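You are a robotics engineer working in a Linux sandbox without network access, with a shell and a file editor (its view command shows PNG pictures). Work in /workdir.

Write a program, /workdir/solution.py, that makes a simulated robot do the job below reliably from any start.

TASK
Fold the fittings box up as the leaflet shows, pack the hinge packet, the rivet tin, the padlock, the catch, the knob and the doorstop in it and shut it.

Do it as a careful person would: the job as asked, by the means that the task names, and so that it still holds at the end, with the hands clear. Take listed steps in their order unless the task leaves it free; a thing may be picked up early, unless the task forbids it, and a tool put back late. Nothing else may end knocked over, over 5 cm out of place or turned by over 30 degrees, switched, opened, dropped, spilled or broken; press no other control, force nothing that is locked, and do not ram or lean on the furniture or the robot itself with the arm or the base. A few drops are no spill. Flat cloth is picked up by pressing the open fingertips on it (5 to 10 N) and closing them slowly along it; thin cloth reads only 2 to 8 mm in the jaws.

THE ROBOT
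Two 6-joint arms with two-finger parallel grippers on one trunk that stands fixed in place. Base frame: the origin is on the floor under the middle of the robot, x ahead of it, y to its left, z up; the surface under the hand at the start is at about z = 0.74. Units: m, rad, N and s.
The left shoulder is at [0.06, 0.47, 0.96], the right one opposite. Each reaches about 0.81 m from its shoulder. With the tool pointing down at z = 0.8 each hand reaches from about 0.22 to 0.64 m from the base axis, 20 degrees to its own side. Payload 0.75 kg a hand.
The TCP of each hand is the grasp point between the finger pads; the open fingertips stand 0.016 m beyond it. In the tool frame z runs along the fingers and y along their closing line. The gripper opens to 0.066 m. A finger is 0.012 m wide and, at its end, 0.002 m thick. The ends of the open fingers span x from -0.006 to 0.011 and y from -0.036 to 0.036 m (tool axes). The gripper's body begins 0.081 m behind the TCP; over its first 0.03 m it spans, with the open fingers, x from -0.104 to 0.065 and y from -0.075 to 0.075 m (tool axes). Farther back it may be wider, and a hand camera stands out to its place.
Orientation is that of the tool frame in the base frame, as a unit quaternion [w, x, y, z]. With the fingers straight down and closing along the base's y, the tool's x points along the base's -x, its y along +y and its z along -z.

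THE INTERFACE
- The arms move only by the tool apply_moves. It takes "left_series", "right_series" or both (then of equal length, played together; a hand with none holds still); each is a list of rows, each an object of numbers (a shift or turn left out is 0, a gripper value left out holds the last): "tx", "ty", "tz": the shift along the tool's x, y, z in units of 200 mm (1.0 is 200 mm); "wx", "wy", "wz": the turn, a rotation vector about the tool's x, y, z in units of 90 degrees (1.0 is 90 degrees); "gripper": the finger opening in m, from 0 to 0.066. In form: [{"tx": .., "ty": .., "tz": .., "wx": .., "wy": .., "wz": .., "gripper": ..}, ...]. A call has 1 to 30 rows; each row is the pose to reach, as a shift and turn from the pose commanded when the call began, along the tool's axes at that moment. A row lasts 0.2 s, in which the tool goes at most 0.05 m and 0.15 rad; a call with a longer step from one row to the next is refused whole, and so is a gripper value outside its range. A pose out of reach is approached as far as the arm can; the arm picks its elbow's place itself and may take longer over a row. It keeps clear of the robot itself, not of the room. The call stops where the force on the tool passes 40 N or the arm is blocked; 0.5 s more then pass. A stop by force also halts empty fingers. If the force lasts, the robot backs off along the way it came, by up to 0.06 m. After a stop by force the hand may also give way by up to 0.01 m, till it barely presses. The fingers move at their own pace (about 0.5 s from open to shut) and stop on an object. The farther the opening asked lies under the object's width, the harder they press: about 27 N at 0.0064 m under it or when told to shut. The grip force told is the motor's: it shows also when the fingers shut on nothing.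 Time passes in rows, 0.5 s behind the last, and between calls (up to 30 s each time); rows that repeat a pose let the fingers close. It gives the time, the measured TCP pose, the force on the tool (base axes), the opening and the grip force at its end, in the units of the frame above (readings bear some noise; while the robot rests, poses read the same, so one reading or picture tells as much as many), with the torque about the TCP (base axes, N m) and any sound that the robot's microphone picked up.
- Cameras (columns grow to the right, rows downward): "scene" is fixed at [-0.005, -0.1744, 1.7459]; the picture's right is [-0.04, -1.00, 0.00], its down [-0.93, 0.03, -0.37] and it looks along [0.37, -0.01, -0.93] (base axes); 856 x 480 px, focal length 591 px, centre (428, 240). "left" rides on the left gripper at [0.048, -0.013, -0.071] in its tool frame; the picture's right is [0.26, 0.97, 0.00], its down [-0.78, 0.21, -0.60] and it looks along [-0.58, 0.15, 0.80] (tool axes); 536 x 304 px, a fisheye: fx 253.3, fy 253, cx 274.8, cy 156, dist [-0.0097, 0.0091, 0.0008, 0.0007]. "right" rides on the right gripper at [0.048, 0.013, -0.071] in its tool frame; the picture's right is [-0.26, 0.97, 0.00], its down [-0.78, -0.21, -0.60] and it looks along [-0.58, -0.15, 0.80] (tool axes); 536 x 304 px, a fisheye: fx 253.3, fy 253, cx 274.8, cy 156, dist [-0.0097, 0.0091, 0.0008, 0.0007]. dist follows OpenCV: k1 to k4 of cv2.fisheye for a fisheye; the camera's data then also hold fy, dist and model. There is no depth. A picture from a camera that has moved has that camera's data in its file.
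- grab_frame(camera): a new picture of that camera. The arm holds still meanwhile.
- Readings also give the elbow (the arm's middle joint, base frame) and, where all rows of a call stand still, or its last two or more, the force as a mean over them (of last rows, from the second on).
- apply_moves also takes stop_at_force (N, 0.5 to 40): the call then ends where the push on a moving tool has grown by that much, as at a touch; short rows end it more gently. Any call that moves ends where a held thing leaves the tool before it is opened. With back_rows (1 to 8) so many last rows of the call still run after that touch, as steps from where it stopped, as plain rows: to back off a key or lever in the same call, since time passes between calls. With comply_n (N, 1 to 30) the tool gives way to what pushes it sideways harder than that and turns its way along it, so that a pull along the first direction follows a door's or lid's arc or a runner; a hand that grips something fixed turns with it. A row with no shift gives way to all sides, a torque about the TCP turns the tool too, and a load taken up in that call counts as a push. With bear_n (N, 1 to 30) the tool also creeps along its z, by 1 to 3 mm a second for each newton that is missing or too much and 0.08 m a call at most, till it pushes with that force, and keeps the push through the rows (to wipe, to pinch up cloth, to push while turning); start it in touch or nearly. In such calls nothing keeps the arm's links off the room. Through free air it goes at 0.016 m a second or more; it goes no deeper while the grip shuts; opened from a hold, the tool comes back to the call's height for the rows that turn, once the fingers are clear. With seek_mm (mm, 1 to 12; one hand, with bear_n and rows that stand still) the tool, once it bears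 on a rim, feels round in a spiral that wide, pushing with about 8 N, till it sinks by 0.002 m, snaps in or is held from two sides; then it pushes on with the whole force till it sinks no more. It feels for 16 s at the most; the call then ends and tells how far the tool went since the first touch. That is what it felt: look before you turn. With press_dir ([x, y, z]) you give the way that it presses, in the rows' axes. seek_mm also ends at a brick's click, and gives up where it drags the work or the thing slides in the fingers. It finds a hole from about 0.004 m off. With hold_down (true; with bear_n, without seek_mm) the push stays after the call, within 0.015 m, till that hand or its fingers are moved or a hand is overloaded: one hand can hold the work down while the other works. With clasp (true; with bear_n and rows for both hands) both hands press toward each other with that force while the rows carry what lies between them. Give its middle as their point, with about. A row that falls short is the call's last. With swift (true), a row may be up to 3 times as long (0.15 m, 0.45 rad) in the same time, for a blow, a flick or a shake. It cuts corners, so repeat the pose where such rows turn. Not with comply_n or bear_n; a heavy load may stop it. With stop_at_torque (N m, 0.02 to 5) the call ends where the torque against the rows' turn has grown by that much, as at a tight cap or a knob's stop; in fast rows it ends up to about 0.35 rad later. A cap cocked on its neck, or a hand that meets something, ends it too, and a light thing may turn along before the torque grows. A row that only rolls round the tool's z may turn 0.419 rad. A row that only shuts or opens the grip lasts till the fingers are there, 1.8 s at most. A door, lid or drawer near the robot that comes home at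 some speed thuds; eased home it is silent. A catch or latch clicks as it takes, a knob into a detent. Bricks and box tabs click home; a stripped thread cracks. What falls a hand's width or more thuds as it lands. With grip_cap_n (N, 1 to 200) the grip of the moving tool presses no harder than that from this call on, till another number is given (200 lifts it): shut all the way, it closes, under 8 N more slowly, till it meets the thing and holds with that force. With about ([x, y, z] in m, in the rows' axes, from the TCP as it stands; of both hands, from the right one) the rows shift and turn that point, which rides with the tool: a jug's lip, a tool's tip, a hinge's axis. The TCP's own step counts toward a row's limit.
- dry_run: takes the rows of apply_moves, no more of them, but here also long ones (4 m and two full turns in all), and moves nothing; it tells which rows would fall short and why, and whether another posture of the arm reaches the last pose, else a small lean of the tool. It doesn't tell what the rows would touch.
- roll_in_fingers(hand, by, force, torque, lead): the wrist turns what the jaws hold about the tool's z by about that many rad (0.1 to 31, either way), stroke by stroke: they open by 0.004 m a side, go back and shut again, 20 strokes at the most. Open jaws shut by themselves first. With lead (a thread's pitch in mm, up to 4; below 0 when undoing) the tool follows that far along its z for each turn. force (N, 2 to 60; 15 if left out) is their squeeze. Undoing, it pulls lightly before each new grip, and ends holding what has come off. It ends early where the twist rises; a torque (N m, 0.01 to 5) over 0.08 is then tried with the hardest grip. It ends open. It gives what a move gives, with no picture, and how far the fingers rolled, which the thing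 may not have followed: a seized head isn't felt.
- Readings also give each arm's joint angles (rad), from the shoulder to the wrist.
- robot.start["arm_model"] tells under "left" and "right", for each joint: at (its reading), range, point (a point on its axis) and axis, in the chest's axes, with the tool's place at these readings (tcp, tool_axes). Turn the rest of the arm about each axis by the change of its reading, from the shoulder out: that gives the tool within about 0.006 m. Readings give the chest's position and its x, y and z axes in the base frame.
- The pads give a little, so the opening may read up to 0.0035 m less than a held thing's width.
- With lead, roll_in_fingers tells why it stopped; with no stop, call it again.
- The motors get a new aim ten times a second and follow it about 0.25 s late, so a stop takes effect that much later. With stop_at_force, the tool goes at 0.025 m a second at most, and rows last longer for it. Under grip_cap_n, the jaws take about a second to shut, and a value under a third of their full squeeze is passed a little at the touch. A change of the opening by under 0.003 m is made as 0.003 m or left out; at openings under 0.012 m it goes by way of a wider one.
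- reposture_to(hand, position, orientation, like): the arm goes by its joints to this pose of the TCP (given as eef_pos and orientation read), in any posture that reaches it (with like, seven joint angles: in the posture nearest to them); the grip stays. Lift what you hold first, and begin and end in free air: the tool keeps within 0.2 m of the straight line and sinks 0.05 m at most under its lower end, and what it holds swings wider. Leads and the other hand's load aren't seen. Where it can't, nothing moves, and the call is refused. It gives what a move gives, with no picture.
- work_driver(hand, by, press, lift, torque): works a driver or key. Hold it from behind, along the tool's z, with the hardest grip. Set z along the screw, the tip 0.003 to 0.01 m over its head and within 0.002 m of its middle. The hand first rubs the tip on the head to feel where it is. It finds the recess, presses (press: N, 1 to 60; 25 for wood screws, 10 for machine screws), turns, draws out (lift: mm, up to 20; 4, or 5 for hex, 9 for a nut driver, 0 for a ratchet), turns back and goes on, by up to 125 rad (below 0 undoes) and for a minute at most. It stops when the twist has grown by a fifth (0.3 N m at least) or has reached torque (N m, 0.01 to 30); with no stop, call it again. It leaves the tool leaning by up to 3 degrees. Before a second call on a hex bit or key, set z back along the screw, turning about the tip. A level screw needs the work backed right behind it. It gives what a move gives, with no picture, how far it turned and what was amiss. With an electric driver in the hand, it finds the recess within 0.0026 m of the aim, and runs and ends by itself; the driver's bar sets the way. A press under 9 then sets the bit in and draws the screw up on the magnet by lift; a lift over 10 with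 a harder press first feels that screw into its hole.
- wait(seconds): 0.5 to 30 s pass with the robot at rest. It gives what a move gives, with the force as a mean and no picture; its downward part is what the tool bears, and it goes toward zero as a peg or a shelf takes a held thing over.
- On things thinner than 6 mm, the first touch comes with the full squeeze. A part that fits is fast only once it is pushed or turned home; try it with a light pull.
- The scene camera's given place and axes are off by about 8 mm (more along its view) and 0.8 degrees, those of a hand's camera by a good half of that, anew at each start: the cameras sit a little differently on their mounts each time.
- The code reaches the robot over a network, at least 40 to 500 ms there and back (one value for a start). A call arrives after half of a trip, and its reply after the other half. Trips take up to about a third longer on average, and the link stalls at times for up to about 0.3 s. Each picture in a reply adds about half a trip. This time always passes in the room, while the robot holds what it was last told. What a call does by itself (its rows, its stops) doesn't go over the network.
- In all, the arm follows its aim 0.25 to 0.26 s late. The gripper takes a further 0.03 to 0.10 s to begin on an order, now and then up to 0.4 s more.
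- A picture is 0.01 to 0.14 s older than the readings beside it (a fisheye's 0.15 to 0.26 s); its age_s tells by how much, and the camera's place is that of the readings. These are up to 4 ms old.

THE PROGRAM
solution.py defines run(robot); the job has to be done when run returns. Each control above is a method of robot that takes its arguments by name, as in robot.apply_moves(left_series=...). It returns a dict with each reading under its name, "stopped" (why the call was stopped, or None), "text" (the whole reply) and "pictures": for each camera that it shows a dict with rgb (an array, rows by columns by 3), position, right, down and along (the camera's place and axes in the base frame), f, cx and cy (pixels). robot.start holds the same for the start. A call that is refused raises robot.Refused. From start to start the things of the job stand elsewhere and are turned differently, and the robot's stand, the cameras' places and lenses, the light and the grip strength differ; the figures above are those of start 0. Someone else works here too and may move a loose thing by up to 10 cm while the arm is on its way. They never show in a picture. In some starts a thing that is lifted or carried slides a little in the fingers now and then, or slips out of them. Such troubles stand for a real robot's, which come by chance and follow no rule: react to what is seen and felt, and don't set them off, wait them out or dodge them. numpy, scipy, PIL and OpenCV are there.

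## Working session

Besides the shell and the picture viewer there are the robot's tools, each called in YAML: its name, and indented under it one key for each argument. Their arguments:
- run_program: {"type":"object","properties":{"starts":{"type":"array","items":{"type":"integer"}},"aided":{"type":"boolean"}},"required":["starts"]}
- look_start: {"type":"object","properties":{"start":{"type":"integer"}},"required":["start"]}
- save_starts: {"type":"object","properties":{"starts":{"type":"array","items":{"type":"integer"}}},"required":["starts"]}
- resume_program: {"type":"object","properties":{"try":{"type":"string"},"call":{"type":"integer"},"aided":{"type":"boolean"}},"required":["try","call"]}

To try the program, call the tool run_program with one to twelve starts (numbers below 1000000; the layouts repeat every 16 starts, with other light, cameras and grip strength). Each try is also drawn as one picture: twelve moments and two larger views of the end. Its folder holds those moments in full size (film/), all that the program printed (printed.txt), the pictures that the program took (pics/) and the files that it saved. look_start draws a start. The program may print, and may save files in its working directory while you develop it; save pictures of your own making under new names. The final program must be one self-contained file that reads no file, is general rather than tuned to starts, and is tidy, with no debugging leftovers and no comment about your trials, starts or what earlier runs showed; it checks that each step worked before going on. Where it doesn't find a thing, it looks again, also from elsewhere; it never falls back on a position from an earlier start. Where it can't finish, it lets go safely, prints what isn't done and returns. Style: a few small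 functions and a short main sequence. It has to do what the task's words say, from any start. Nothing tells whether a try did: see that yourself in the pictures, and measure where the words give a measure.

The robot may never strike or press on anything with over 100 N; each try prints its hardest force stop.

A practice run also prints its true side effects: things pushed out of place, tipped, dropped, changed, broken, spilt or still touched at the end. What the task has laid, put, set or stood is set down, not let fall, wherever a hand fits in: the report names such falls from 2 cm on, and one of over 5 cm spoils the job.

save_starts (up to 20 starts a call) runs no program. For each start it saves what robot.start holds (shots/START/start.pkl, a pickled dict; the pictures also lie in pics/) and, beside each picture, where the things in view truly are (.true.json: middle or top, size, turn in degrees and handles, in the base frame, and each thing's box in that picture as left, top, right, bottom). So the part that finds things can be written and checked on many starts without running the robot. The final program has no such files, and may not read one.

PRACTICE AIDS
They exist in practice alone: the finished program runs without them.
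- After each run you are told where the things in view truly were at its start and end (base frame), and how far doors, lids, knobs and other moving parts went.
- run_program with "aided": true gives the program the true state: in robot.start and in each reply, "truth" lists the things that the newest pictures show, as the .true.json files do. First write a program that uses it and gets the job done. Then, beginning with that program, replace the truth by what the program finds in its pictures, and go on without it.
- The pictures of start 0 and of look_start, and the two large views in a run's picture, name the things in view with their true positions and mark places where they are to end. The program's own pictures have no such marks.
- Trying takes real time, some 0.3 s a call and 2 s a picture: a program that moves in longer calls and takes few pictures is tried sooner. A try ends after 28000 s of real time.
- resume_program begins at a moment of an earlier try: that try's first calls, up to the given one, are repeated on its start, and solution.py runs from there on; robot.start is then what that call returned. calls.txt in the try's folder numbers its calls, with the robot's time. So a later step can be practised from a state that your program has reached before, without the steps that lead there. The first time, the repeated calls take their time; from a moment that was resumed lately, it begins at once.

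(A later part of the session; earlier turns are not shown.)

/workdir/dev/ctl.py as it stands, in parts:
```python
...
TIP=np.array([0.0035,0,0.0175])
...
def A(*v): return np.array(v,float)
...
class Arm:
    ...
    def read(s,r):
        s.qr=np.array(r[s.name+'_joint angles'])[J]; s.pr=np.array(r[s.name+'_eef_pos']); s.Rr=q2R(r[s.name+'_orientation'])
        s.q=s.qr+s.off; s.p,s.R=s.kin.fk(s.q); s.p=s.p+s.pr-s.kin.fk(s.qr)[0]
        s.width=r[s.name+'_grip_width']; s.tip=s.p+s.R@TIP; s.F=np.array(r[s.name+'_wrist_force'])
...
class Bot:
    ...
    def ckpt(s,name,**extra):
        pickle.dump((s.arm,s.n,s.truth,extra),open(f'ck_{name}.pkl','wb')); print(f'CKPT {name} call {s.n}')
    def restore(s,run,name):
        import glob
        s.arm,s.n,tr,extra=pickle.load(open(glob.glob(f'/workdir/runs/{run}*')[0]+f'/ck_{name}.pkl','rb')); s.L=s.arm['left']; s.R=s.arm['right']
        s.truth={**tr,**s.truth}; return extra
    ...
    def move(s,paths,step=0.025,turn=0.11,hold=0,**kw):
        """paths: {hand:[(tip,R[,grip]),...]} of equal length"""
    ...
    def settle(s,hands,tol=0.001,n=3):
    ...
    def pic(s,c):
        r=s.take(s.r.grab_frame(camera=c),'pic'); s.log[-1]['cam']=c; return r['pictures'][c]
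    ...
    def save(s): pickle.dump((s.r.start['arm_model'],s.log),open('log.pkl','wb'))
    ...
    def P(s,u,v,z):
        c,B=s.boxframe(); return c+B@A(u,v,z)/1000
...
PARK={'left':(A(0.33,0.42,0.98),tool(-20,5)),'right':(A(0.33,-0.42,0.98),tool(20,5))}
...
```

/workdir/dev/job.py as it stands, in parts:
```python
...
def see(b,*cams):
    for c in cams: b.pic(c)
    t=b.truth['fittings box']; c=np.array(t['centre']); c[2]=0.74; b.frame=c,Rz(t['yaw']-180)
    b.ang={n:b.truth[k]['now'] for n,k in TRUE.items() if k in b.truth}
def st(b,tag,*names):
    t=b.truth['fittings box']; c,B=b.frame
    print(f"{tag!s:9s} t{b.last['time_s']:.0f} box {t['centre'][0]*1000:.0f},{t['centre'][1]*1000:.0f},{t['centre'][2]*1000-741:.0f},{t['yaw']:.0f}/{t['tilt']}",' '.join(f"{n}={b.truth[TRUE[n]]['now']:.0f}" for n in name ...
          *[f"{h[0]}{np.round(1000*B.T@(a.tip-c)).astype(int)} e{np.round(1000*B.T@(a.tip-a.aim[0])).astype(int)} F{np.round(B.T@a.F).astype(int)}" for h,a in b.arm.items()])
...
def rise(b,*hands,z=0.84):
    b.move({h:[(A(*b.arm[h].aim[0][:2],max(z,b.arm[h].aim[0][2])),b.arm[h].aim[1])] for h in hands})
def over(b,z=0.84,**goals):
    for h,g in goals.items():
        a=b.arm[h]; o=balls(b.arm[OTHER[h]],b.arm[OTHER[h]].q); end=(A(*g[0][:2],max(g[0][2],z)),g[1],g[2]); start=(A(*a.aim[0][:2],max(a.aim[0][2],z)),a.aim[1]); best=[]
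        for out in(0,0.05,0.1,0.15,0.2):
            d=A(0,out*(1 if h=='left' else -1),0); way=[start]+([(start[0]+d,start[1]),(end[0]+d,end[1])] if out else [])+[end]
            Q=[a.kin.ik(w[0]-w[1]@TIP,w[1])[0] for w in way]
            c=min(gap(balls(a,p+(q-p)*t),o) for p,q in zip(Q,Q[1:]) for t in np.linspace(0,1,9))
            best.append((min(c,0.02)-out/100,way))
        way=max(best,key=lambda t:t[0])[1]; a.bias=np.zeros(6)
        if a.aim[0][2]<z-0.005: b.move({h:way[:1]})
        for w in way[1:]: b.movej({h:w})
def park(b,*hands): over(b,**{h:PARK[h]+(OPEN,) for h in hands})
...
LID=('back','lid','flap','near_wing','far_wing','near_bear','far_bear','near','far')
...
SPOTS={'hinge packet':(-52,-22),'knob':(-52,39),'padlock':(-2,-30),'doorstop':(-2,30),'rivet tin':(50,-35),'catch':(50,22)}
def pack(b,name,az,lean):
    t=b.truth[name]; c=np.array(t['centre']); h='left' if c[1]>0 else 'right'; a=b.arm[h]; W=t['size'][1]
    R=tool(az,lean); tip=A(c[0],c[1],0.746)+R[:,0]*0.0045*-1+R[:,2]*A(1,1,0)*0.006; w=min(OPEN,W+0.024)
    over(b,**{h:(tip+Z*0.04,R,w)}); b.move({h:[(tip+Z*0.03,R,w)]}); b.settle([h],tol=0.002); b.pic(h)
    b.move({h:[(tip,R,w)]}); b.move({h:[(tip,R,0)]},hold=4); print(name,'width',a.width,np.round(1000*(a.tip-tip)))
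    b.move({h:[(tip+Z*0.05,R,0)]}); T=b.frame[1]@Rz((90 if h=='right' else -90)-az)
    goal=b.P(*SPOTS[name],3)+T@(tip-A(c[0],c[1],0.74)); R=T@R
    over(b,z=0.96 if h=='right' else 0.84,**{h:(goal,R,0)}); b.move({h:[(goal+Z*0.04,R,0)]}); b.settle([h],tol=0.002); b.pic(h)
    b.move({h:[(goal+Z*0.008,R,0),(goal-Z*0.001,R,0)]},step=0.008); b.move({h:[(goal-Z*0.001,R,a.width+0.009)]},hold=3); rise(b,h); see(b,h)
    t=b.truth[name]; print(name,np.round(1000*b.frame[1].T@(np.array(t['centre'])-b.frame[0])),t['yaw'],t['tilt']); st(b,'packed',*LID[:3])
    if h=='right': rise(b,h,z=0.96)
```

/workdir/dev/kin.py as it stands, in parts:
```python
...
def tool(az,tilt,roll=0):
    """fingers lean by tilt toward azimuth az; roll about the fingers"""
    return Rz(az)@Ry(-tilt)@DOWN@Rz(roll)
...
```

```bash
cd /workdir; cat dev/vis.py; cat dev/mos.py dev/p.sh dev/zoom.py
```

```text
from kin import *
def A(*v): return np.array(v,float)
TH=0.003
def mirror(half): return half+[(-u,v) for u,v in half[::-1]]
def flip(poly,su,sv): 
    p=[(u*su,v*sv) for u,v in poly]; return p if su*sv>0 else p[::-1]
EAR=[(99.4,70.7),(145.9,70.7),(145.9,110),(136,129.7),(99.4,129.7)]
WING=[(92.3,-131),(92.3,-257),(135.5,-241),(135.5,-178),(121,-152.5),(112,-142.5),(101,-134)]
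SIDE=[(96.4,-70.7),(147.8,-70.7),(147.8,70.7),(96.4,70.7)]
SLOT=[(35,65.2),(35,69.7),(71,69.7),(71,65.2)]
# name: parent, hinge point, hinge axis, outline (counter-clockwise)
PANELS={'base':(None,(0,0),(1,0),mirror([(96.4,-74.1),(96.4,74.1)])),
 'front':('base',(0,74.1),(1,0),mirror([(97.7,74.1),(97.7,125.2)])),
 'top':('front',(0,125.2),(1,0),mirror([(93.7,125.2),(93.7,131.9)])),
 'inner':('top',(0,131.9),(1,0),mirror([(93.7,131.9),(90.8,180),(71,180),(69,183),(38,183),(36,180)])),
 'back':('base',(0,-74.1),(-1,0),mirror([(96.3,-125),(96.3,-74.1)])),
 'lid':('back',(0,-125),(-1,0),mirror([(92.3,-263.3),(92.3,-125)])),
 'flap':('lid',(0,-263.3),(-1,0),mirror([(75.7,-306.1),(87.7,-263.3)]))}
for s,n in((1,'far'),(-1,'near')):
    PANELS[n]=('base',(96.4*s,0),(0,-s),flip(SIDE,s,1))
    PANELS[n+'_fear']=(n,(0,70.7),(1,0),flip(EAR,s,1))
    PANELS[n+'_bear']=(n,(0,-70.7),(-1,0),flip(EAR,s,-1))
    PANELS[n+'_wing']=('lid',(92.3*s,0),(0,-s),flip(WING,s,1))
NAMES=list(PANELS)
TRUE={'front':'front wall','top':'wall top','inner':'inner wall','back':'back wall','lid':'lid','flap':'lid flap','far':'left side','near':'right side','far_fear':'left front ear','near_fear':'right front ear','far_bear':'left back ear','near_bear':'right back ear','far_wing':'left lid wing','near_wing':'right lid wing'}
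def inside(poly,pts):
    x,y=pts[:,0,None],pts[:,1,None]; a=poly; b=np.roll(poly,-1,0)
    with np.errstate(divide='ignore',invalid='ignore'):
        return (((a[:,1]>y)!=(b[:,1]>y))&(x<a[:,0]+(y-a[:,1])*(b[:,0]-a[:,0])/(b[:,1]-a[:,1]))).sum(1)%2==1
POLY={n:np.array(p[3],float)/1000 for n,p in PANELS.items()}
def cut_edges(gap=0.004):
    P=[];T=[];I=[];S=[]
    for i,n in enumerate(NAMES):
        loops=[POLY[n]]+([np.array(flip(SLOT,s,1))/1000 for s in(1,-1)] if n=='base' else [])
        for li,poly in enumerate(loops):
            for si,(a,b) in enumerate(zip(poly,np.roll(poly,-1,0))):
                L=np.linalg.norm(b-a); m=int(L/gap)
                if m<2: continue
                t=(b-a)/L; p=a+(b-a)*((np.arange(m)+0.5)/m)[:,None]
                out=p+A(t[1],-t[0])*0.0003
                free=~np.any([inside(POLY[k],out) for k in NAMES if k!=n],0)
                P+=list(p[free]); T+=[t]*free.sum(); I+=[i]*free.sum(); S+=[(n,li,si)]*free.sum()
    return np.c_[P,np.zeros(len(P))],np.c_[T,np.zeros(len(P))],np.array(I),S
EP,ET,EI,ES=cut_edges()
def frames(ang):
    """each panel's place in the box frame (origin: middle of the base, half way through the card)"""
    F={}
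    for n,(par,pt,ax,_) in PANELS.items():
        if par is None: F[n]=(np.eye(3),np.zeros(3)); continue
        R=rv(A(*ax,0)*np.radians(ang.get(n,0))); p=A(*pt,0)/1000; R0,t0=F[par]
        F[n]=(R0@R,t0+R0@(p-R@p))
    return np.array([F[n][0] for n in NAMES]),np.array([F[n][1] for n in NAMES])
class Cam:
    def __init__(s,pic):
        s.pic=pic; s.rgb=pic['rgb']; s.pos=np.array(pic['position'],float)
        u,_,v=np.linalg.svd(np.array([pic['right'],pic['down'],pic['along']],float).T); s.R=u@v
        s.f=A(pic['f'],pic.get('fy',pic['f'])); s.c=A(pic['cx'],pic['cy'])-0.5; s.k=pic.get('dist')
        g=s.rgb.astype(np.float32); s.log=cv2.GaussianBlur(np.log(g[...,0]*0.55+g[...,1]*0.45+12),(0,0),0.7)
        s.ok=np.ones(s.log.shape,np.uint8)
    def px(s,X):
        if s.k is None: return X[...,:2]/np.maximum(X[...,2:],1e-3)*s.f+s.c
        r=np.linalg.norm(X[...,:2],axis=-1,keepdims=True)+1e-12; t=np.arctan2(r,X[...,2:]); k=s.k; t2=t*t
        return X[...,:2]/r*t*(1+t2*(k[0]+t2*(k[1]+t2*(k[2]+t2*k[3]))))*s.f+s.c
    def ray(s,uv):
        m=(np.asarray(uv,float)-s.c)/s.f
        if s.k is None: d=np.concatenate([m,np.ones_like(m[...,:1])],-1); return d/np.linalg.norm(d,axis=-1,keepdims=True)
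        r=np.linalg.norm(m,axis=-1,keepdims=True)+1e-12; t=r.copy(); k=s.k
        for i in range(6): t2=t*t; t=r/(1+t2*(k[0]+t2*(k[1]+t2*(k[2]+t2*k[3]))))
        return np.concatenate([m/r*np.sin(t),np.cos(t)],-1)
    def sample(s,img,uv,mode=cv2.INTER_LINEAR):
        uv=uv.astype(np.float32)
        if uv.ndim==2: return cv2.remap(img,uv[None,:,0],uv[None,:,1],mode)[0]
        return cv2.remap(img,uv[...,0],uv[...,1],mode)
def visible(ang,eye):
    """the cut edges of the faces that the eye (box frame) sees"""
    R,t=frames(ang); e=np.einsum('kji,kj->ki',R,eye-t); side=np.sign(e[:,2])
    loc=EP+np.outer(side[EI],A(0,0,TH/2)); X=np.einsum('nij,nj->ni',R[EI],loc)+t[EI]
    see=np.abs(e[EI,2])>0.12*np.linalg.norm(X-eye,axis=1)
    for k,n in enumerate(NAMES):
        l=(X-t[k])@R[k]; h=side[k]*TH/2; across=(EI!=k)&((l[:,2]-h)*side[k]<-0.0005)&see
        if across.any():
            l=l[across]; hit=l+(e[k]-l)*((h-l[:,2])/(e[k,2]-l[:,2]))[:,None]
            see[np.flatnonzero(across)[inside(POLY[n],hit)]]=False
    idx=np.flatnonzero(see); return idx,loc[idx]
def place(ang,idx,loc):
    R,t=frames(ang); return np.einsum('nij,nj->ni',R[EI[idx]],loc)+t[EI[idx]]
def profiles(cam,uv,nrm,reach,w=1.0):
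    k=np.arange(-reach-2,reach+2.01,0.5); g=uv[:,None]+nrm[:,None]*k[None,:,None]; tan=nrm[:,None,::-1]*A(-1,1)
    v=sum(cam.sample(cam.log,g+tan*d) for d in(-1.2,0,1.2))/3; ok=cam.sample(cam.ok,g,cv2.INTER_NEAREST)>0
    s=(v[:,2:-6]+v[:,3:-5]-v[:,5:-3]-v[:,6:-2])/2
    return k[4:-4],np.where(ok[:,:-8]&ok[:,8:],s,0)
def peaks(k,s):
    a,b,c=s[:,:-2],s[:,1:-1],s[:,2:]
    pk=(b>=a)&(b>c)&(b>0.035)&(a!=0)&(c!=0)
    off=k[1:-1]+0.25*(a-c)/np.minimum(a-2*b+c,-1e-6)
    return np.where(pk,off,0),np.where(pk,np.minimum(b,0.2)/0.2,0)
def anneal(model,x,sig,cam_of,scales):
    """model(x)-> (project(x)->uv, normals); fits x to edges"""
def fit_cam(cam,R,p,ang,scales=(24,16,10,6,4,2.5,1.5,1),prior=(0.02,0.1),free=()):
    """R,p: camera's axes and place in the box frame"""
    R0,p0=R,p; x=np.zeros(6+len(free)); sig=np.r_[[prior[0]]*3,[prior[1]]*3,[15]*len(free)]
    def state(x): return R0@rv(x[3:6]),p0+x[:3],{**ang,**{n:ang.get(n,0)+d for n,d in zip(free,x[6:])}}
    def proj(x,idx,loc):
        R,p,a=state(x); return cam.px((place(a,idx,loc)-p)@R)
    for sc in scales:
        R,p,a=state(x); idx,loc=visible(a,p); uv=proj(x,idx,loc)
        keep=cam.sample(cam.ok,uv,cv2.INTER_NEAREST)>0; idx,loc,uv=idx[keep],loc[keep],uv[keep]
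        d=proj(x,idx,loc+ET[idx]*1e-4)-uv; nrm=d[:,::-1]*A(1,-1); nrm/=np.linalg.norm(nrm,axis=1,keepdims=True)
        out=proj(x,idx,loc+ET[idx][:,[1,0,2]]*A(1,-1,0)*1e-4)-uv; nrm*=np.sign((out*nrm).sum(1))[:,None]
        dens=np.minimum(np.linalg.norm(d,axis=1)*40/3,1)
        Jm=np.stack([((proj(x+np.eye(len(x))[j]*sig[j]*1e-3,idx,loc)-uv)*nrm).sum(1)*1e3 for j in range(len(x))],1)
        off,st=peaks(*profiles(cam,uv,nrm,int(2*sc+2))); dx=np.zeros(len(x))
        for it in range(5):
            r=off-(Jm@dx)[:,None]; w=st**2*np.exp(-0.5*(r/sc)**2); W=w.sum(1); m=(w*off).sum(1)/(W+1e-9)
            wt=W/(W+0.25)*dens/(sc**2*2)
            H=Jm.T@(Jm*wt[:,None])+np.eye(len(x)); dx=np.linalg.solve(H,Jm.T@(wt*m)-x/sig)
        x=x+dx*sig
    res=m-Jm@dx; good=W>0.2
    return state(x)+(dict(idx=idx,loc=loc,uv=uv,nrm=nrm,res=res,good=good,sd=np.sqrt(np.diag(np.linalg.inv(H)))*sig,scale=np.abs((out*nrm).sum(1))/1e-4),)
def loadpic(f):
    d=json.load(open(f[:-3]+'json')); d['rgb']=cv2.imread(f)[...,::-1].copy(); return d
def dark_mask(cam):
    g=cv2.GaussianBlur(cam.rgb.astype(np.float32),(0,0),1.5); top=np.percentile(g[...,0],85)
    m=(g[...,0]<0.28*top).astype(np.uint8); m=cv2.morphologyEx(m,cv2.MORPH_OPEN,np.ones((9,9),np.uint8))
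    cam.ok=1-cv2.dilate(m,np.ones((7,7),np.uint8))
def draw(cam,info,k=2):
    im=cv2.resize(cam.rgb[...,::-1],None,fx=k,fy=k,interpolation=cv2.INTER_CUBIC).copy()
    for p,g in zip(info['uv'],info['good']): cv2.circle(im,tuple(((p+0.5)*k-0.5).round().astype(int).tolist()),1,(0,255,0) if g else(0,0,255),-1)
    return im
import sys,glob,cv2,numpy as np,json
# usage: mos.py run [pattern] [cols] [scale]  -> tmp/a.png ; scene pictures are cropped round the box
run=glob.glob(f'/workdir/runs/{sys.argv[1]}*')[0]
sel=sys.argv[2] if len(sys.argv)>2 else 'all'
cols=int(sys.argv[3]) if len(sys.argv)>3 else 3
sc=float(sys.argv[4]) if len(sys.argv)>4 else 1
fs=[f for f in sorted(glob.glob(run+'/pics/*.png')) if '/000_' not in f]
if sel in('left','right','scene'): fs=[f for f in fs if sel in f]
elif sel!='all': fs=eval('fs['+sel+']') if ':' in sel else [fs[int(i)] for i in sel.split(',')]
out=[]
for f in fs:
    im=cv2.imread(f); c=json.load(open(f[:-3]+'json'))
    if 'scene' in f:
        P=np.array([0.43,-0.03,0.78])-c['position']; w=P@c['along']
        x,y=c['cx']+c['f']*(P@c['right'])/w,c['cy']+c['f']*(P@c['down'])/w
        k=536/(0.62*c['f']/w); a=np.degrees(np.arctan2(-c['down'][1],-c['right'][1]))
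        M=cv2.getRotationMatrix2D((x,y),a,k); M[:,2]+=(268-x,152-y)
        im=cv2.warpAffine(im,M,(536,304),flags=cv2.INTER_CUBIC)
    else: im=cv2.rotate(im,cv2.ROTATE_180)
    im=cv2.resize(im,None,fx=sc,fy=sc,interpolation=cv2.INTER_CUBIC)
    im=(255*(im/255.)**0.8).astype(np.uint8)
    cv2.putText(im,f.split('/')[-1][:-4],(5,18),0,0.6,(0,255,255),2); out.append(im)
while len(out)%cols: out.append(out[0]*0)
cv2.imwrite('/workdir/tmp/a.png',np.vstack([np.hstack(out[i:i+cols]) for i in range(0,len(out),cols)]))
#!/bin/bash
# p.sh RUN [from] : compact print of a run
cat /workdir/runs/$1*/printed.txt | sed 's/  */ /g; s/\[ /[/g' | tail -n +${2:-1} | head -n ${3:-200}
import sys,glob,pickle; sys.path.insert(0,'/workdir/dev')
from vis import *
# zoom.py run start slice cols half : crops round the lower finger tip, turned upright
run=glob.glob(f'/workdir/runs/{sys.argv[1]}*')[0]; CAL=pickle.load(open('/workdir/dev/cal.pkl','rb')); n=int(run.split('start')[-1].split('_')[0])
am,log=pickle.load(open(run+'/log.pkl','rb')); fs=[f for f in sorted(glob.glob(run+'/pics/*.png')) if '/000_' not in f]; L=[l for l in log if l['tag']=='pic']; fs=fs[-len(L):]
Z=eval('list(zip(L,fs))['+sys.argv[2]+']'); cols=int(sys.argv[3]); half=float(sys.argv[4]) if len(sys.argv)>4 else 0.25; T=[]
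for l,f in Z:
    h=l['cam']
    if h=='scene': continue
    d=l[h]; c=CAL[n,h]; cam=Cam(loadpic(f)); p=d['p']+d['R']@c['pc']; R=d['R']@c['Rc']
    t=d['p']+d['R']@A(0.003,-np.sign(d['R'][2,1])*d['w']/2,0.016); z=t-p; z/=np.linalg.norm(z); x=np.cross(z,[0,0,1]); x/=np.linalg.norm(x); y=np.cross(z,x)
    a,b=np.meshgrid(np.linspace(-half,half,260),np.linspace(-half,half,260)); im=cam.sample(cam.rgb,cam.px((z+a[...,None]*x+b[...,None]*y)@R),cv2.INTER_CUBIC)[...,::-1]
    im=(255*(im/255.)**0.7).astype(np.uint8).copy(); cv2.putText(im,f.split('/')[-1][:-4],(3,14),0,0.45,(0,255,255)); T.append(im)
while len(T)%cols: T.append(T[0]*0)
cv2.imwrite('/workdir/tmp/a.png',np.vstack([np.hstack(T[i:i+cols]) for i in range(0,len(T),cols)]))
```

```bash
cd /workdir; cat dev/an10.py dev/an10b.py dev/an10c.py dev/reach.py; dev/p.sh 046 1 60; ls runs | tail -50; ls runs/046*; ls runs/046*/film
```

```text
import sys,glob,pickle; sys.path.insert(0,'/workdir/dev')
from vis import *
out={}
for run in('010_start3','010_start12','010_start25'):
    am,log=pickle.load(open(f'/workdir/runs/{run}/log.pkl','rb'))
    fs=[f for f in sorted(glob.glob(f'/workdir/runs/{run}/pics/*.png')) if '/000_' not in f]
    L=[l for l in log if l['tag']=='pic']; assert len(L)==len(fs)
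    rec=[]
    for l,f in zip(L,fs):
        h=l['cam']
        if h=='scene': continue
        cam=Cam(loadpic(f)); dark_mask(cam)
        b=l['truth']['fittings box']; c=np.array(b['centre']); c[2]=0.7415; B=Rz(b['yaw']-180)
        R,p,a,info=fit_cam(cam,B.T@cam.R,B.T@(cam.pos-c),{})
        g=info['good']; rms=np.sqrt(np.mean(info['res'][g]**2))
        e=B@p+c-cam.pos; w=logR(B@R@cam.R.T)
        d=l[h]; Rc=d['R'].T@cam.R; pc=d['R'].T@(cam.pos-d['p'])
        rec.append(dict(h=h,f=f,R=B@R,p=B@p+c,Rb=R,pb=p,box=(c,b['yaw']),d=d,Rc=Rc,pc=pc,rms=rms,good=g.mean(),sd=info['sd'],touch=l.get('touch',0)))
        print(run,f[-13:-4],np.round(c[:2]*1000),b['yaw'],'n',len(g),'good %.2f rms %.2f'%(g.mean(),rms),'e',np.round(e*1000,1),'w',np.round(np.degrees(w),2),'sd',np.round(info['sd'][:3]*1000,1))
    out[run]=rec
pickle.dump(out,open('/workdir/tmp/an10.pkl','wb'))
import sys,glob,pickle; sys.path.insert(0,'/workdir/dev')
from vis import *
from scipy.optimize import least_squares
D=pickle.load(open('/workdir/tmp/an10.pkl','rb'))
def grav(k,q):
    p,R,Jm,P=k.fk(q,True)
    ax=Jm[3:].T; masses=[(0.8,(P[0]+P[2])/2,2),(0.7,(P[2]+P[3])/2,4),(0.9,P[3]+R[:,2]*0.09-R[:,0]*0.01,6)]
    tau=np.zeros(6)
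    for m,c,n in masses:
        for j in range(n): tau[j]+=ax[j]@np.cross(c-P[j],A(0,0,-9.81*m))
    return tau
for mode in('off','off+flex','off+flex+lash','off+flex+gain'):
  print(mode)
  for run,rec in D.items():
    for h in('left','right'):
        S=[r for r in rec if r['h']==h and r['good']>0.7 and r['rms']<0.6 and not r['touch']]
        k=Kin(h); G=[grav(k,r['d']['q']) for r in S]; q0=np.mean([r['d']['q'] for r in S],0)
        sig=np.r_[[0.05]*6,[0.004]*3,[0.008]*3,0.0004,0.0004,0.005,np.array([1e-9,0.005,0.005,0.02,0.02,1e-9])*(1 if 'flex' in mode else 1e-6),[0.005 if 'lash' in mode else 1e-9]*6,[0.03 if 'gain' in mode else 1e-9]*6]
        def res(y,raw=False):
            x=y*sig; o=[]
            for r,g in zip(S,G):
                d=r['d']; p0,R0=k.fk(d['q']); p,R=k.fk(d['q']+x[:6]+x[15:21]*g+x[21:27]*d['dir']+x[27:33]*(d['q']-q0))
                p=p+d['p']-p0; R=R@R0.T@d['R']
                pc=p+R@(r['pc']+x[6:9]); Rc=R@rv(x[9:12])@r['Rc']
                c,yaw=r['box']; B=Rz(yaw-180+np.degrees(x[14])); c=c+A(x[12],x[13],0)
                Rm=B@r['Rb']; pm=B@r['pb']+c
                # compare at a point 0.15 ahead of the camera
                a=A(0,0,0.15)
                o.append(np.r_[(pc+Rc@a-pm-Rm@a)/0.0006,logR(Rc@Rm.T)/0.003])
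            return np.array(o) if raw else np.r_[np.ravel(o),y]
        s=least_squares(res,np.zeros(len(sig))); x=s.x*sig; o=res(s.x,True)
        print(run[4:],h,len(S),'rms mm',np.round(o[:,:3].std(0)*0.6,1),'deg',np.round(np.degrees(o[:,3:].std(0)*0.003),2),'off',np.round(np.degrees(x[:6]),1),'cam',np.round(x[6:9]*1000,1),np.round(np.degrees(x[9:12]),1),'flex',np.round(x[16:20]*1000,1) if 'flex' in mode else '',np.round(x[21:27]*1000,1) if 'lash' in mode else '',np.round(x[27:33]*100,1) if 'gain' in mode else '')
import sys,glob,pickle; sys.path.insert(0,'/workdir/dev')
from vis import *
from scipy.optimize import least_squares
D=pickle.load(open('/workdir/tmp/an10.pkl','rb')); CAL={}
tiles=[]
for run,rec in D.items():
    am,log=pickle.load(open(f'/workdir/runs/{run}/log.pkl','rb'))
    for h in('left','right'):
        S=[r for r in rec if r['h']==h and r['good']>0.7 and r['rms']<0.6 and not r['touch']]
        k=Kin(h)
        sig=np.r_[[0.05]*6,[0.006]*3,[0.008]*3,0.0003,0.0003,0.005]
        def res(y,raw=False):
            x=y*sig; o=[]
            for r in S:
                d=r['d']; p0,R0=k.fk(d['q']); p,R=k.fk(d['q']+x[:6])
                p=p+d['p']-p0; R=R@R0.T@d['R']
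                pc=p+R@(r['pc']+x[6:9]); Rc=R@rv(x[9:12])@r['Rc']
                c,yaw=r['box']; B=Rz(yaw-180+np.degrees(x[14])); c=c+A(x[12],x[13],0)
                Rm=B@r['Rb']; pm=B@r['pb']+c
                a=A(0,0,0.15)
                o.append(np.r_[(pc+Rc@a-pm-Rm@a)/0.0006,logR(Rc@Rm.T)/0.003])
            return np.array(o) if raw else np.r_[np.ravel(o),y]
        s=least_squares(res,np.zeros(len(sig))); x=s.x*sig
        pc=S[0]['pc']+x[6:9]; Rc=rv(x[9:12])@S[0]['Rc']
        CAL[int(run[9:]),h]=dict(off=x[:6],pc=pc,Rc=Rc)
        print(run,h,'pc',np.round(S[0]['pc']*1000,1),np.round(pc*1000,1))
        for l in log:
            if l.get('touch') and l['cam']==h:
                p,R=k.fk(l[h]['q']+x[:6]); cs=np.array([[a,b,0.016] for a in(-.006,.006) for b in(-.002,.002)])
                print('   touch z',np.round((cs@R.T+p)[:,2]*1000-743,1),'F',l[h]['F'],'Rz',np.round(R[2],2))
        for j in(0,3):
            r=[r for r in rec if r['h']==h][j]; cam=Cam(loadpic(r['f'])); w=max(r['d']['w'],0)/2
            K=8; uv=cam.px((A(0,w,0.016)-pc)@Rc); x0,y0=(uv-25).astype(int)
            im=cv2.resize(cam.rgb[y0:y0+50,x0:x0+50,::-1],None,fx=K//2*1.3,fy=K//2*1.3,interpolation=cv2.INTER_CUBIC); im=(255*(im/255.)**0.6).astype(np.uint8)
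            for a in(-.006,0,.006):
                for b in(w,w+0.002):
                    u=(cam.px((A(a,b,0.016)-pc)@Rc)-[x0,y0]+0.5)*5.2; cv2.circle(im,tuple(u.astype(int).tolist()),2,(0,255,0),-1)
            tiles.append(im)
pickle.dump(CAL,open('/workdir/dev/cal.pkl','wb'))
cv2.imwrite('tmp/a.png',np.vstack([np.hstack(tiles[i:i+4]) for i in(0,4,8)]))
import sys; sys.path.insert(0,'/workdir/dev')
from job import *
class D:
    ang={'far':80,'near':80}
    def P(s,u,v,z): return s.frame[0]+s.frame[1]@A(u,v,z)/1000
b=D()
def margin(h,g):
    k=Kin(h); q,e=k.ik(g[0]-g[1]@TIP,g[1]); w=np.linalg.norm(g[0]-g[1]@TIP-g[1][:,2]*HAND-k.S)
    return min((0.604-w)*1000-15,(1.221-q[1]-0.1)*300,(q[4]-0.25)*300,(3.05-abs(q[5])-0.1)*300,(3.05-abs(q[3]))*300)
def eargoals(name): return [ear_goal(b,name,e) for e in(0,45,90,115,140)]
def arc(H,end): return [H.at(b,t,d=8) for t in np.linspace(0,end,8)]
OPS={'far side':lambda:[('left',g) for g in arc(SIDES[0],135)]+[('right',G(b,(0,-10,3),HR))],
'near side':lambda:[('left',g) for g in arc(SIDES[1],135)]+[('right',G(b,(0,-10,3),HR))],
'front ears':lambda:[('left',g) for n in('far_fear','near_fear') for g in eargoals(n)]+[('right',G(b,(0,-55,3),HR))],
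'back ears':lambda:[('right',g) for n in('far_bear','near_bear') for g in eargoals(n)]+[('left',G(b,(0,71,25),tool(0,10)))],
'far wing':lambda:[('right',g) for g in arc(WINGS[0],160)]+[('left',G(b,(0,-185,3),HL))],
'near wing':lambda:[('right',g) for g in arc(WINGS[1],160)]+[('left',G(b,(0,-185,3),HL))],
'flap':lambda:[('right',g) for g in arc(FLAP,172)]+[('left',G(b,(0,-175,3),HL))],
'back':lambda:[('right',g) for g in arc(BACK,100)]+[('left',G(b,(0,71,25),tool(0,10)))],
'front':lambda:[('left',g) for g in arc(FRONT,100)]+[('right',G(b,(0,-55,3),HR))]}
ys=np.arange(-0.08,0.2,0.02); print(' '*17,*[f'{y:5.2f}' for y in ys])
for n,f in OPS.items():
    for x in(0.38,0.40):
        o=[]
        for y in ys: b.frame=A(x,y,.74),np.eye(3); o.append(min(margin(h,g) for h,g in f()))
        print(f'{n:12s}{x:5.2f}',*[f'{m:5.0f}' for m in o])
pinched t510 box 387,36,0,-177/0 back=-0 lid=0 flap=65 l[-1 65 57] e[-1 -2 -1] F[-1 1 28] r[9 -272 25] e[5 1 3] F[-5 -3 5]
0.0018
lifted t513 box 387,35,2,-178/1 back=-0 lid=12 flap=52 l[-1 66 57] e[-1 -1 -2] F[-2 4 28] r[8 -148 194] e[3 -1 4] F[-11 -16 -4]
rest t522 box 387,35,0,-178/0 back=-0 lid=-0 flap=60 near_wing=82 far_wing=84 near_bear=84 far_bear=85 near=89 far=89 l[-1 65 57] e[-1 -1 -1] F[0 2 27] r[8 -242 169] e[4 -2 6] F[1 1 -7]
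CKPT lifted call 333
under t531 box 387,35,0,-178/0 back=21 lid=-0 flap=60 near_wing=82 far_wing=84 near_bear=84 far_bear=85 near=89 far=89 l[-1 65 57] e[-1 -2 -1] F[0 1 26] r[1 -250 9] e[1 3 1] F[-7 -3 6]
40.0 t533 box 387,35,1,-178/1 back=39 lid=4 flap=60 near_wing=82 far_wing=84 near_bear=84 far_bear=85 near=89 far=89 l[-1 65 57] e[-1 -2 -1] F[0 2 28] r[2 -207 109] e[2 2 5] F[1 1 -9]
70 t536 box 387,35,1,-178/1 back=63 lid=9 flap=60 near_wing=82 far_wing=84 near_bear=84 far_bear=85 near=89 far=89 l[-1 65 57] e[-1 -2 -1] F[0 2 28] r[2 -136 161] e[2 0 4] F[-8 -7 1]
92 t537 box 387,35,1,-178/1 back=85 lid=9 flap=60 near_wing=82 far_wing=84 near_bear=84 far_bear=85 near=89 far=89 l[-1 65 57] e[-1 -2 -1] F[-1 3 28] r[3 -73 173] e[3 0 5] F[-9 -8 1]
rest t547 box 387,35,0,-177/0 back=39 lid=0 flap=60 near_wing=82 far_wing=84 near_bear=85 far_bear=85 near=89 far=89 l[1 65 57] e[-1 -2 -1] F[-1 1 27] r[-3 -227 224] e[1 -2 4] F[1 1 -6]
CKPT up call 349
 !! stops so far: 1, the hardest at 40 N
 !! stopped in row 2 (right hand): the force on the tool passed its limit at 40 N (the readings are from after the stop); the commanded pose is now the measured one
Traceback (most recent call last):
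 File "solution.py", line 10, in run
 for n,az,lean in(('hinge packet',16,15),('rivet tin',30,20),('padlock',63,28)): pack(b,n,az,lean)
 ~~~~^^^^^^^^^^^^^
 File "/workdir/dev/job.py", line 154, in pack
 b.move({h:[(tip,R,w)]}); b.move({h:[(tip,R,0)]},hold=4); print(name,'width',a.width,np.round(1000*(a.tip-tip)))
 ~~~~~~^^^^^^^^^^^^^^^^^
 File "/workdir/dev/ctl.py", line 85, in move
 return s.play(seq,**kw)
 ~~~~~~^^^^^^^^^^
 File "/workdir/dev/ctl.py", line 118, in play
 if r['stopped'] or 'out of reach' in r['text']: s.save(); raise RuntimeError('stopped')
 ^^^^^^^^^^^^^^^^^^^^^^^^^^^^^
RuntimeError: stopped
002_start15
003_start15
004_start15
005_start5
006_start5
007_start5
008_start5
009_start3
010_start12
010_start25
010_start3
011_start3
012_start3
013_start3
014_start3
015_start3
016_start3
017_start3
018_start3
019_start3
020_start3
021_start3
022_start3
023_start3
024_start3
025_start3
026_start3
027_start3
028_start3
029_start3
030_start3
031_start3
032_start3
033_start3
034_start3
035_start3
036_start3
037_start3
038_start3
039_start3
040_start3
041_start3
042_start3
043_start3
044_start3
045_start3
046_start3
calls.txt
ck_lifted.pkl
ck_up.pkl
film
film.png
log.pkl
pics
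printed.txt
solution.py
00_363s.png
01_383s.png
02_403s.png
03_403s.png
04_426s.png
05_448s.png
06_475s.png
07_500s.png
08_527s.png
09_527s.png
10_559s.png
11_563s.png
```

View /workdir/start0/pics/000_scene.png

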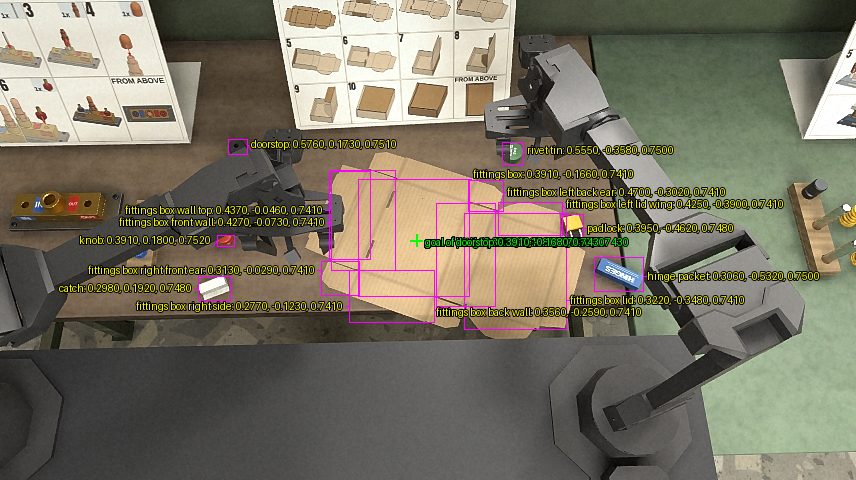

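```bash
cd /workdir; python3 - <<'E'
import re
s=open('dev/job.py').read()
i=s.index('def pack(')
s=s[:i]+'''def reach(h,tip,R):
    k=Kin(h); q,e=k.ik(tip-R@TIP,R); w=np.linalg.norm(tip-R@TIP-R[:,2]*HAND-k.S)
    return min((0.604-w)*1000-10,(1.221-q[1]-0.05)*300,(q[4]-0.25)*300,(3.05-abs(q[5])-0.1)*300,(2.9-abs(q[3]))*300)
def pack(b,name):
    h='left' if b.truth[name]['centre'][1]>0 else 'right'; a=b.arm[h]; sg=1 if h=='left' else -1
    for i in range(3):
        t=b.truth[name]; c=np.array(t['centre']); c[2]=0.74; W=t['size'][1]; opts=[]
        azs=[t['yaw']+k*180 for k in(-1,0,1)] if t['size'][0]>W+0.003 else range(-120,121,15)
        for az in azs:
            for lean in(0,5,10,15,20,25,30):
                R=tool(az,lean); T=b.frame[1]@Rz(-90*sg-az); tip=c+Z*0.006-R[:,0]*0.0045+R[:,2]*A(1,1,0)*0.006; goal=b.P(*SPOTS[name],3)+T@(tip-c)
                m=min(reach(h,tip,R),reach(h,tip+Z*0.06,R),reach(h,goal,T@R),reach(h,goal+Z*0.1,T@R))
                opts.append((min(m,15)-lean*0.2-abs(az)*0.01,az,lean,tip,R,goal,T@R))
        m,az,lean,tip,R,goal,Rg=max(opts,key=lambda o:o[0]); w=min(OPEN,W+0.024); print(name,np.round(c,3),t['yaw'],t['size'],'az',az,'lean',lean,round(m))
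        if i==0: over(b,z=0.96 if h=='right' else 0.84,**{h:(tip+Z*0.04,R,w)})
        b.move({h:[(tip+Z*0.035,R,w)]}); b.settle([h],tol=0.002); b.pic(h)
        if np.linalg.norm((np.array(b.truth[name]['centre'])-c)[:2])<0.002: break
    b.move({h:[(tip,R,w)]}); b.move({h:[(tip,R,0)]},hold=4); print(name,'width',a.width,np.round(1000*(a.tip-tip)))
    b.move({h:[(tip+Z*0.05,R,0)]},carry=True); b.pic(h); R=Rg
    over(b,z=0.96 if h=='right' else 0.84,**{h:(goal,R,0)}); b.move({h:[(goal+Z*0.04,R,0)]}); b.settle([h],tol=0.002); b.pic(h)
    b.move({h:[(goal+Z*0.008,R,0),(goal-Z*0.001,R,0)]},step=0.008); b.move({h:[(goal-Z*0.001,R,a.width+0.009)]},hold=3); rise(b,h); see(b,h)
    t=b.truth[name]; print(name,np.round(1000*b.frame[1].T@(np.array(t['centre'])-b.frame[0])),t['yaw'],t['tilt']); st(b,'packed',*LID[:3])
'''
open('dev/job.py','w').write(s)
E
cat > solution.py <<'E'
import sys; sys.path.insert(0,'/workdir/dev')
from job import *
def run(robot):
    b=Bot(robot); b.__dict__.update(b.restore('046','up')); g=b.g
    b.move({'left':[g[:3]]}); park(b,'left'); over(b,z=0.96,right=PARK['right']); b.pic('scene')
    for n in('hinge packet','rivet tin','padlock'): pack(b,n)
    over(b,z=0.96,right=PARK['right'])
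    for n in('catch','knob','doorstop'): pack(b,n)
    b.ckpt('packed',frame=b.frame,ang=b.ang,g=g)
    b.save()
E
```

```text
(no output)
```

resume_program:
  try: "046_start3"
  call: 349
  aided: true

```text
start 3: the program crashed; ended at 554 s after 3 calls; force stops 0; side effects: none; picture: runs/047_start3/film.png
truly, at the start (base frame, m): fittings box middle [0.431, 0.046, 0.741], turned 175.0 degrees; hinge packet middle [0.342, -0.304, 0.75], turned -164.0 degrees; fittings box inside top [0.431, 0.045, 0.743], turned 175.0 degrees; rivet tin middle [0.45, -0.361, 0.75], turned 37.0 degrees; padlock middle [0.686, -0.288, 0.748], turned 63.0 degrees; catch middle [0.304, 0.286, 0.748], turned -53.0 degrees; knob middle [0.542, 0.375, 0.752], turned 35.0 degrees; doorstop middle [0.468, 0.294, 0.751], turned -63.0 degrees; fittings box right front ear middle [0.318, 0.157, 0.741], turned to -0.0 degrees (shut 90.0, open 0.0); fittings box inner wall middle [0.445, 0.203, 0.741], turned to -0.0 degrees (shut 90.0, open 0.0); fittings box wall top middle [0.442, 0.174, 0.741], turned to -0.0 degrees (shut 90.0, open 0.0); fittings box front wall middle [0.44, 0.146, 0.741], turned to -0.0 degrees (shut 90.0, open 0.0); fittings box right lid wing middle [0.302, -0.14, 0.741], turned to 0.0 degrees (shut 90.0, open 0.0); fittings box lid middle [0.413, -0.147, 0.741], turned to 0.0 degrees (shut 90.0, open 0.0); fittings box right back ear middle [0.3, -0.041, 0.741], turned to 0.0 degrees (shut 90.0, open 0.0); fittings box right side middle [0.309, 0.058, 0.741], turned to 0.0 degrees (shut 90.0, open 0.0)
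truly, at the end (base frame, m): fittings box middle [0.387, 0.035, 0.741], turned -177.0 degrees; hinge packet middle [0.342, -0.304, 0.75], turned -164.0 degrees; fittings box inside top [0.387, 0.033, 0.743], turned -177.0 degrees; rivet tin middle [0.45, -0.361, 0.75], turned 37.0 degrees; padlock middle [0.686, -0.288, 0.748], turned 63.0 degrees; catch middle [0.304, 0.286, 0.748], turned -53.0 degrees; knob middle [0.542, 0.375, 0.752], turned 35.0 degrees; doorstop middle [0.468, 0.294, 0.751], turned -63.0 degrees; fittings box lid flap middle [0.396, -0.181, 0.882], turned to 60.4 degrees (shut 90.0, open 0.0); fittings box lid middle [0.394, -0.132, 0.818], turned to 0.4 degrees (shut 90.0, open 0.0); fittings box left lid wing middle [0.488, -0.118, 0.835], turned to 83.9 degrees (shut 90.0, open 0.0); fittings box right lid wing middle [0.299, -0.126, 0.834], turned to 81.7 degrees (shut 90.0, open 0.0); blue hose tail middle [0.363, 0.475, 0.773], turned -90.0 degrees; red hose tail middle [0.439, 0.475, 0.773], turned -90.0 degrees; fittings box back wall middle [0.391, -0.059, 0.758], turned to 39.1 degrees (shut 90.0, open 0.0); fittings box left back ear middle [0.459, -0.035, 0.767], turned to 85.3 degrees (shut 90.0, open 0.0)
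truly, parts that move: fittings box right front ear turns from 90 (shut) to 0 (open) degrees: -0 at the start, -0 to -0 on the way, -0 at the end; fittings box inner wall turns from 90 (shut) to 0 (open) degrees: -0 at the start, -0 to 96 on the way, 93.3 at the end; fittings box wall top turns from 90 (shut) to 0 (open) degrees: -0 at the start, -0 to 85.9 on the way, 85.9 at the end; fittings box front wall turns from 90 (shut) to 0 (open) degrees: -0 at the start, -0 to 90.5 on the way, 89.4 at the end; fittings box right lid wing turns from 90 (shut) to 0 (open) degrees: 0 at the start, 0 to 81.7 on the way, 81.7 at the end; fittings box lid turns from 90 (shut) to 0 (open) degrees: 0 at the start, -0.3 to 12 on the way, 0.4 at the end; fittings box right back ear turns from 90 (shut) to 0 (open) degrees: 0 at the start, 0 to 85.1 on the way, 85.1 at the end; fittings box right side turns from 90 (shut) to 0 (open) degrees: 0 at the start, 0 to 89.1 on the way, 89.1 at the end
Traceback (most recent call last):
  File "solution.py", line 5, in run
    b.move({'left':[g[:3]]}); park(b,'left'); over(b,z=0.96,right=PARK['right']); b.pic('scene')
                                              ~~~~^^^^^^^^^^^^^^^^^^^^^^^^^^^^^^
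  File "/workdir/dev/job.py", line 22, in over
    a=b.arm[h]; o=balls(b.arm[OTHER[h]],b.arm[OTHER[h]].q); end=(A(*g[0][:2],max(g[0][2],z)),g[1],g[2]); start=(A(*a.aim[0][:2],max(a.aim[0][2],z)),a.aim[1]); best=[]
                                                                                                  ~^^^
IndexError: tuple index out of range
```

```bash
cd /workdir; sed -i "s/right=PARK\['right'\])/right=PARK['right']+(OPEN,))/g" solution.py; cat solution.py
```

```text
import sys; sys.path.insert(0,'/workdir/dev')
from job import *
def run(robot):
    b=Bot(robot); b.__dict__.update(b.restore('046','up')); g=b.g
    b.move({'left':[g[:3]]}); park(b,'left'); over(b,z=0.96,right=PARK['right']+(OPEN,)); b.pic('scene')
    for n in('hinge packet','rivet tin','padlock'): pack(b,n)
    over(b,z=0.96,right=PARK['right']+(OPEN,))
    for n in('catch','knob','doorstop'): pack(b,n)
    b.ckpt('packed',frame=b.frame,ang=b.ang,g=g)
    b.save()
```

resume_program:
  try: "046_start3"
  call: 349
  aided: true

```text
start 3: the program crashed; ended at 613 s after 43 calls; force stops 0; side effects: none; picture: runs/048_start3/film.png
truly, at the start (base frame, m): fittings box middle [0.431, 0.046, 0.741], turned 175.0 degrees; hinge packet middle [0.342, -0.304, 0.75], turned -164.0 degrees; fittings box inside top [0.431, 0.045, 0.743], turned 175.0 degrees; rivet tin middle [0.45, -0.361, 0.75], turned 37.0 degrees; padlock middle [0.686, -0.288, 0.748], turned 63.0 degrees; catch middle [0.304, 0.286, 0.748], turned -53.0 degrees; knob middle [0.542, 0.375, 0.752], turned 35.0 degrees; doorstop middle [0.468, 0.294, 0.751], turned -63.0 degrees; fittings box right front ear middle [0.318, 0.157, 0.741], turned to -0.0 degrees (shut 90.0, open 0.0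); fittings box inner wall middle [0.445, 0.203, 0.741], turned to -0.0 degrees (shut 90.0, open 0.0); fittings box wall top middle [0.442, 0.174, 0.741], turned to -0.0 degrees (shut 90.0, open 0.0); fittings box front wall middle [0.44, 0.146, 0.741], turned to -0.0 degrees (shut 90.0, open 0.0); fittings box right lid wing middle [0.302, -0.14, 0.741], turned to 0.0 degrees (shut 90.0, open 0.0); fittings box lid middle [0.413, -0.147, 0.741], turned to 0.0 degrees (shut 90.0, open 0.0); fittings box right back ear middle [0.3, -0.041, 0.741], turned to 0.0 degrees (shut 90.0, open 0.0); fittings box right side middle [0.309, 0.058, 0.741], turned to 0.0 degrees (shut 90.0, open 0.0)
truly, at the end (base frame, m): fittings box middle [0.389, 0.034, 0.741], turned -178.0 degrees; hinge packet middle [0.34, 0.006, 0.753], turned -87.0 degrees; fittings box inside top [0.389, 0.033, 0.743], turned -178.0 degrees; rivet tin middle [0.441, -0.002, 0.753], turned 128.0 degrees; padlock middle [0.686, -0.288, 0.748], turned 63.0 degrees; catch middle [0.304, 0.286, 0.748], turned -53.0 degrees; knob middle [0.542, 0.375, 0.752], turned 35.0 degrees; doorstop middle [0.468, 0.294, 0.751], turned -63.0 degrees; fittings box left lid wing middle [0.489, -0.12, 0.834], turned to 83.9 degrees (shut 90.0, open 0.0); fittings box lid flap middle [0.398, -0.184, 0.881], turned to 60.4 degrees (shut 90.0, open 0.0); fittings box lid middle [0.396, -0.133, 0.817], turned to 0.2 degrees (shut 90.0, open 0.0); fittings box left back ear middle [0.46, -0.036, 0.768], turned to 85.3 degrees (shut 90.0, open 0.0); fittings box wall top middle [0.386, 0.105, 0.793], turned to 85.9 degrees (shut 90.0, open 0.0); fittings box left side middle [0.485, 0.038, 0.767], turned to 88.9 degrees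 (shut 90.0, open 0.0); blue hose tail middle [0.363, 0.475, 0.773], turned -90.0 degrees; fittings box back wall middle [0.392, -0.06, 0.758], turned to 38.6 degrees (shut 90.0, open 0.0)
truly, parts that move: fittings box right front ear turns from 90 (shut) to 0 (open) degrees: -0 at the start, -0 to -0 on the way, -0 at the end; fittings box inner wall turns from 90 (shut) to 0 (open) degrees: -0 at the start, -0 to 93.3 on the way, 93.3 at the end; fittings box wall top turns from 90 (shut) to 0 (open) degrees: -0 at the start, -0 to 85.9 on the way, 85.9 at the end; fittings box front wall turns from 90 (shut) to 0 (open) degrees: -0 at the start, -0 to 89.8 on the way, 89.4 at the end; fittings box right lid wing turns from 90 (shut) to 0 (open) degrees: 0 at the start, 0 to 81.7 on the way, 81.7 at the end; fittings box lid turns from 90 (shut) to 0 (open) degrees: 0 at the start, 0 to 0.2 on the way, 0.2 at the end; fittings box right back ear turns from 90 (shut) to 0 (open) degrees: 0 at the start, 0 to 85.1 on the way, 85 at the end; fittings box right side turns from 90 (shut) to 0 (open) degrees: 0 at the start, 0 to 89.1 on the way, 89.1 at the end
hinge packet [ 0.342 -0.304  0.74 ] -164.0 [0.079, 0.025, 0.02] az 16.0 lean 0 15
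hinge packet [ 0.394 -0.321  0.74 ] -163.0 [0.079, 0.025, 0.02] az 17.0 lean 0 15
hinge packet width 0.0243 [-0. -1. -1.]
hinge packet [-50. -26.  13.] -87.0 0
packed    t584 box 388,34,0,-178/0 back=39 lid=0 flap=60 l[-46 390 243] e[-1  2  3] F[ 2 -1  0] r[-50 -18  98] e[ 3  0 -2] F[ 1  2 -7]
rivet tin [ 0.45  -0.361  0.74 ] 37.0 [0.039, 0.039, 0.02] az 0 lean 15 12
rivet tin width 0.0377 [-3.  1. -1.]
rivet tin [ 51. -38.  13.] 128.0 0
packed    t611 box 389,34,0,-178/0 back=39 lid=0 flap=60 l[-47 390 244] e[-2  2  4] F[ 2  0 -1] r[ 51 -31  98] e[ 2 -2 -2] F[ 1  1 -7]
padlock [ 0.686 -0.288  0.74 ] 63.0 [0.054, 0.034, 0.016] az 63.0 lean 30 -8
IK FAIL right [0.439 0.007 0.96 ] 0.0036 [ 0.84  0.94  0.36  0.18  1.65 -0.73]
Traceback (most recent call last):
  File "solution.py", line 6, in run
    for n in('hinge packet','rivet tin','padlock'): pack(b,n)
                                                    ~~~~^^^^^
  File "/workdir/dev/job.py", line 164, in pack
    if i==0: over(b,z=0.96 if h=='right' else 0.84,**{h:(tip+Z*0.04,R,w)})
             ~~~~^^^^^^^^^^^^^^^^^^^^^^^^^^^^^^^^^^^^^^^^^^^^^^^^^^^^^^^^^
  File "/workdir/dev/job.py", line 30, in over
    for w in way[1:]: b.movej({h:w})
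                      ~~~~~~~^^^^^^^
  File "/workdir/dev/ctl.py", line 89, in movej
    a=s.arm[h]; q,e=a.kin.ik(np.array(w[0])-w[1]@TIP,w[1]); assert e<1e-2,(h,q,e)
                                                                   ^^^^^^
AssertionError: ('right', array([ 0.16048359,  0.98099325,  0.35994949,  0.41715054,  1.48048223, -0.9091838 ]), np.float64(0.01468176434731605))
```

```bash
cd /workdir; python3 - <<'E'
s=open('dev/job.py').read()
s=s.replace("end=(A(*g[0][:2],max(g[0][2],z)),g[1],g[2]); start=(A(*a.aim[0][:2],max(a.aim[0][2],z)),a.aim[1]); best=[]","end=(above(a,g,z),g[1],g[2]); start=(above(a,a.aim,z),a.aim[1]); best=[]")
s=s.replace("def over(b,","""def above(a,g,z):
    while z>g[0][2]:
        p=A(*g[0][:2],z)
        if a.kin.ik(p-g[1]@TIP,g[1])[1]<1e-4: return p
        z-=0.01
    return g[0]
def over(b,""")
s=s.replace("for lean in(0,5,10,15,20,25,30):","for lean in(0,5,10,15,20,25,30,35,40):")
open('dev/job.py','w').write(s)
E
```

```text
(no output)
```

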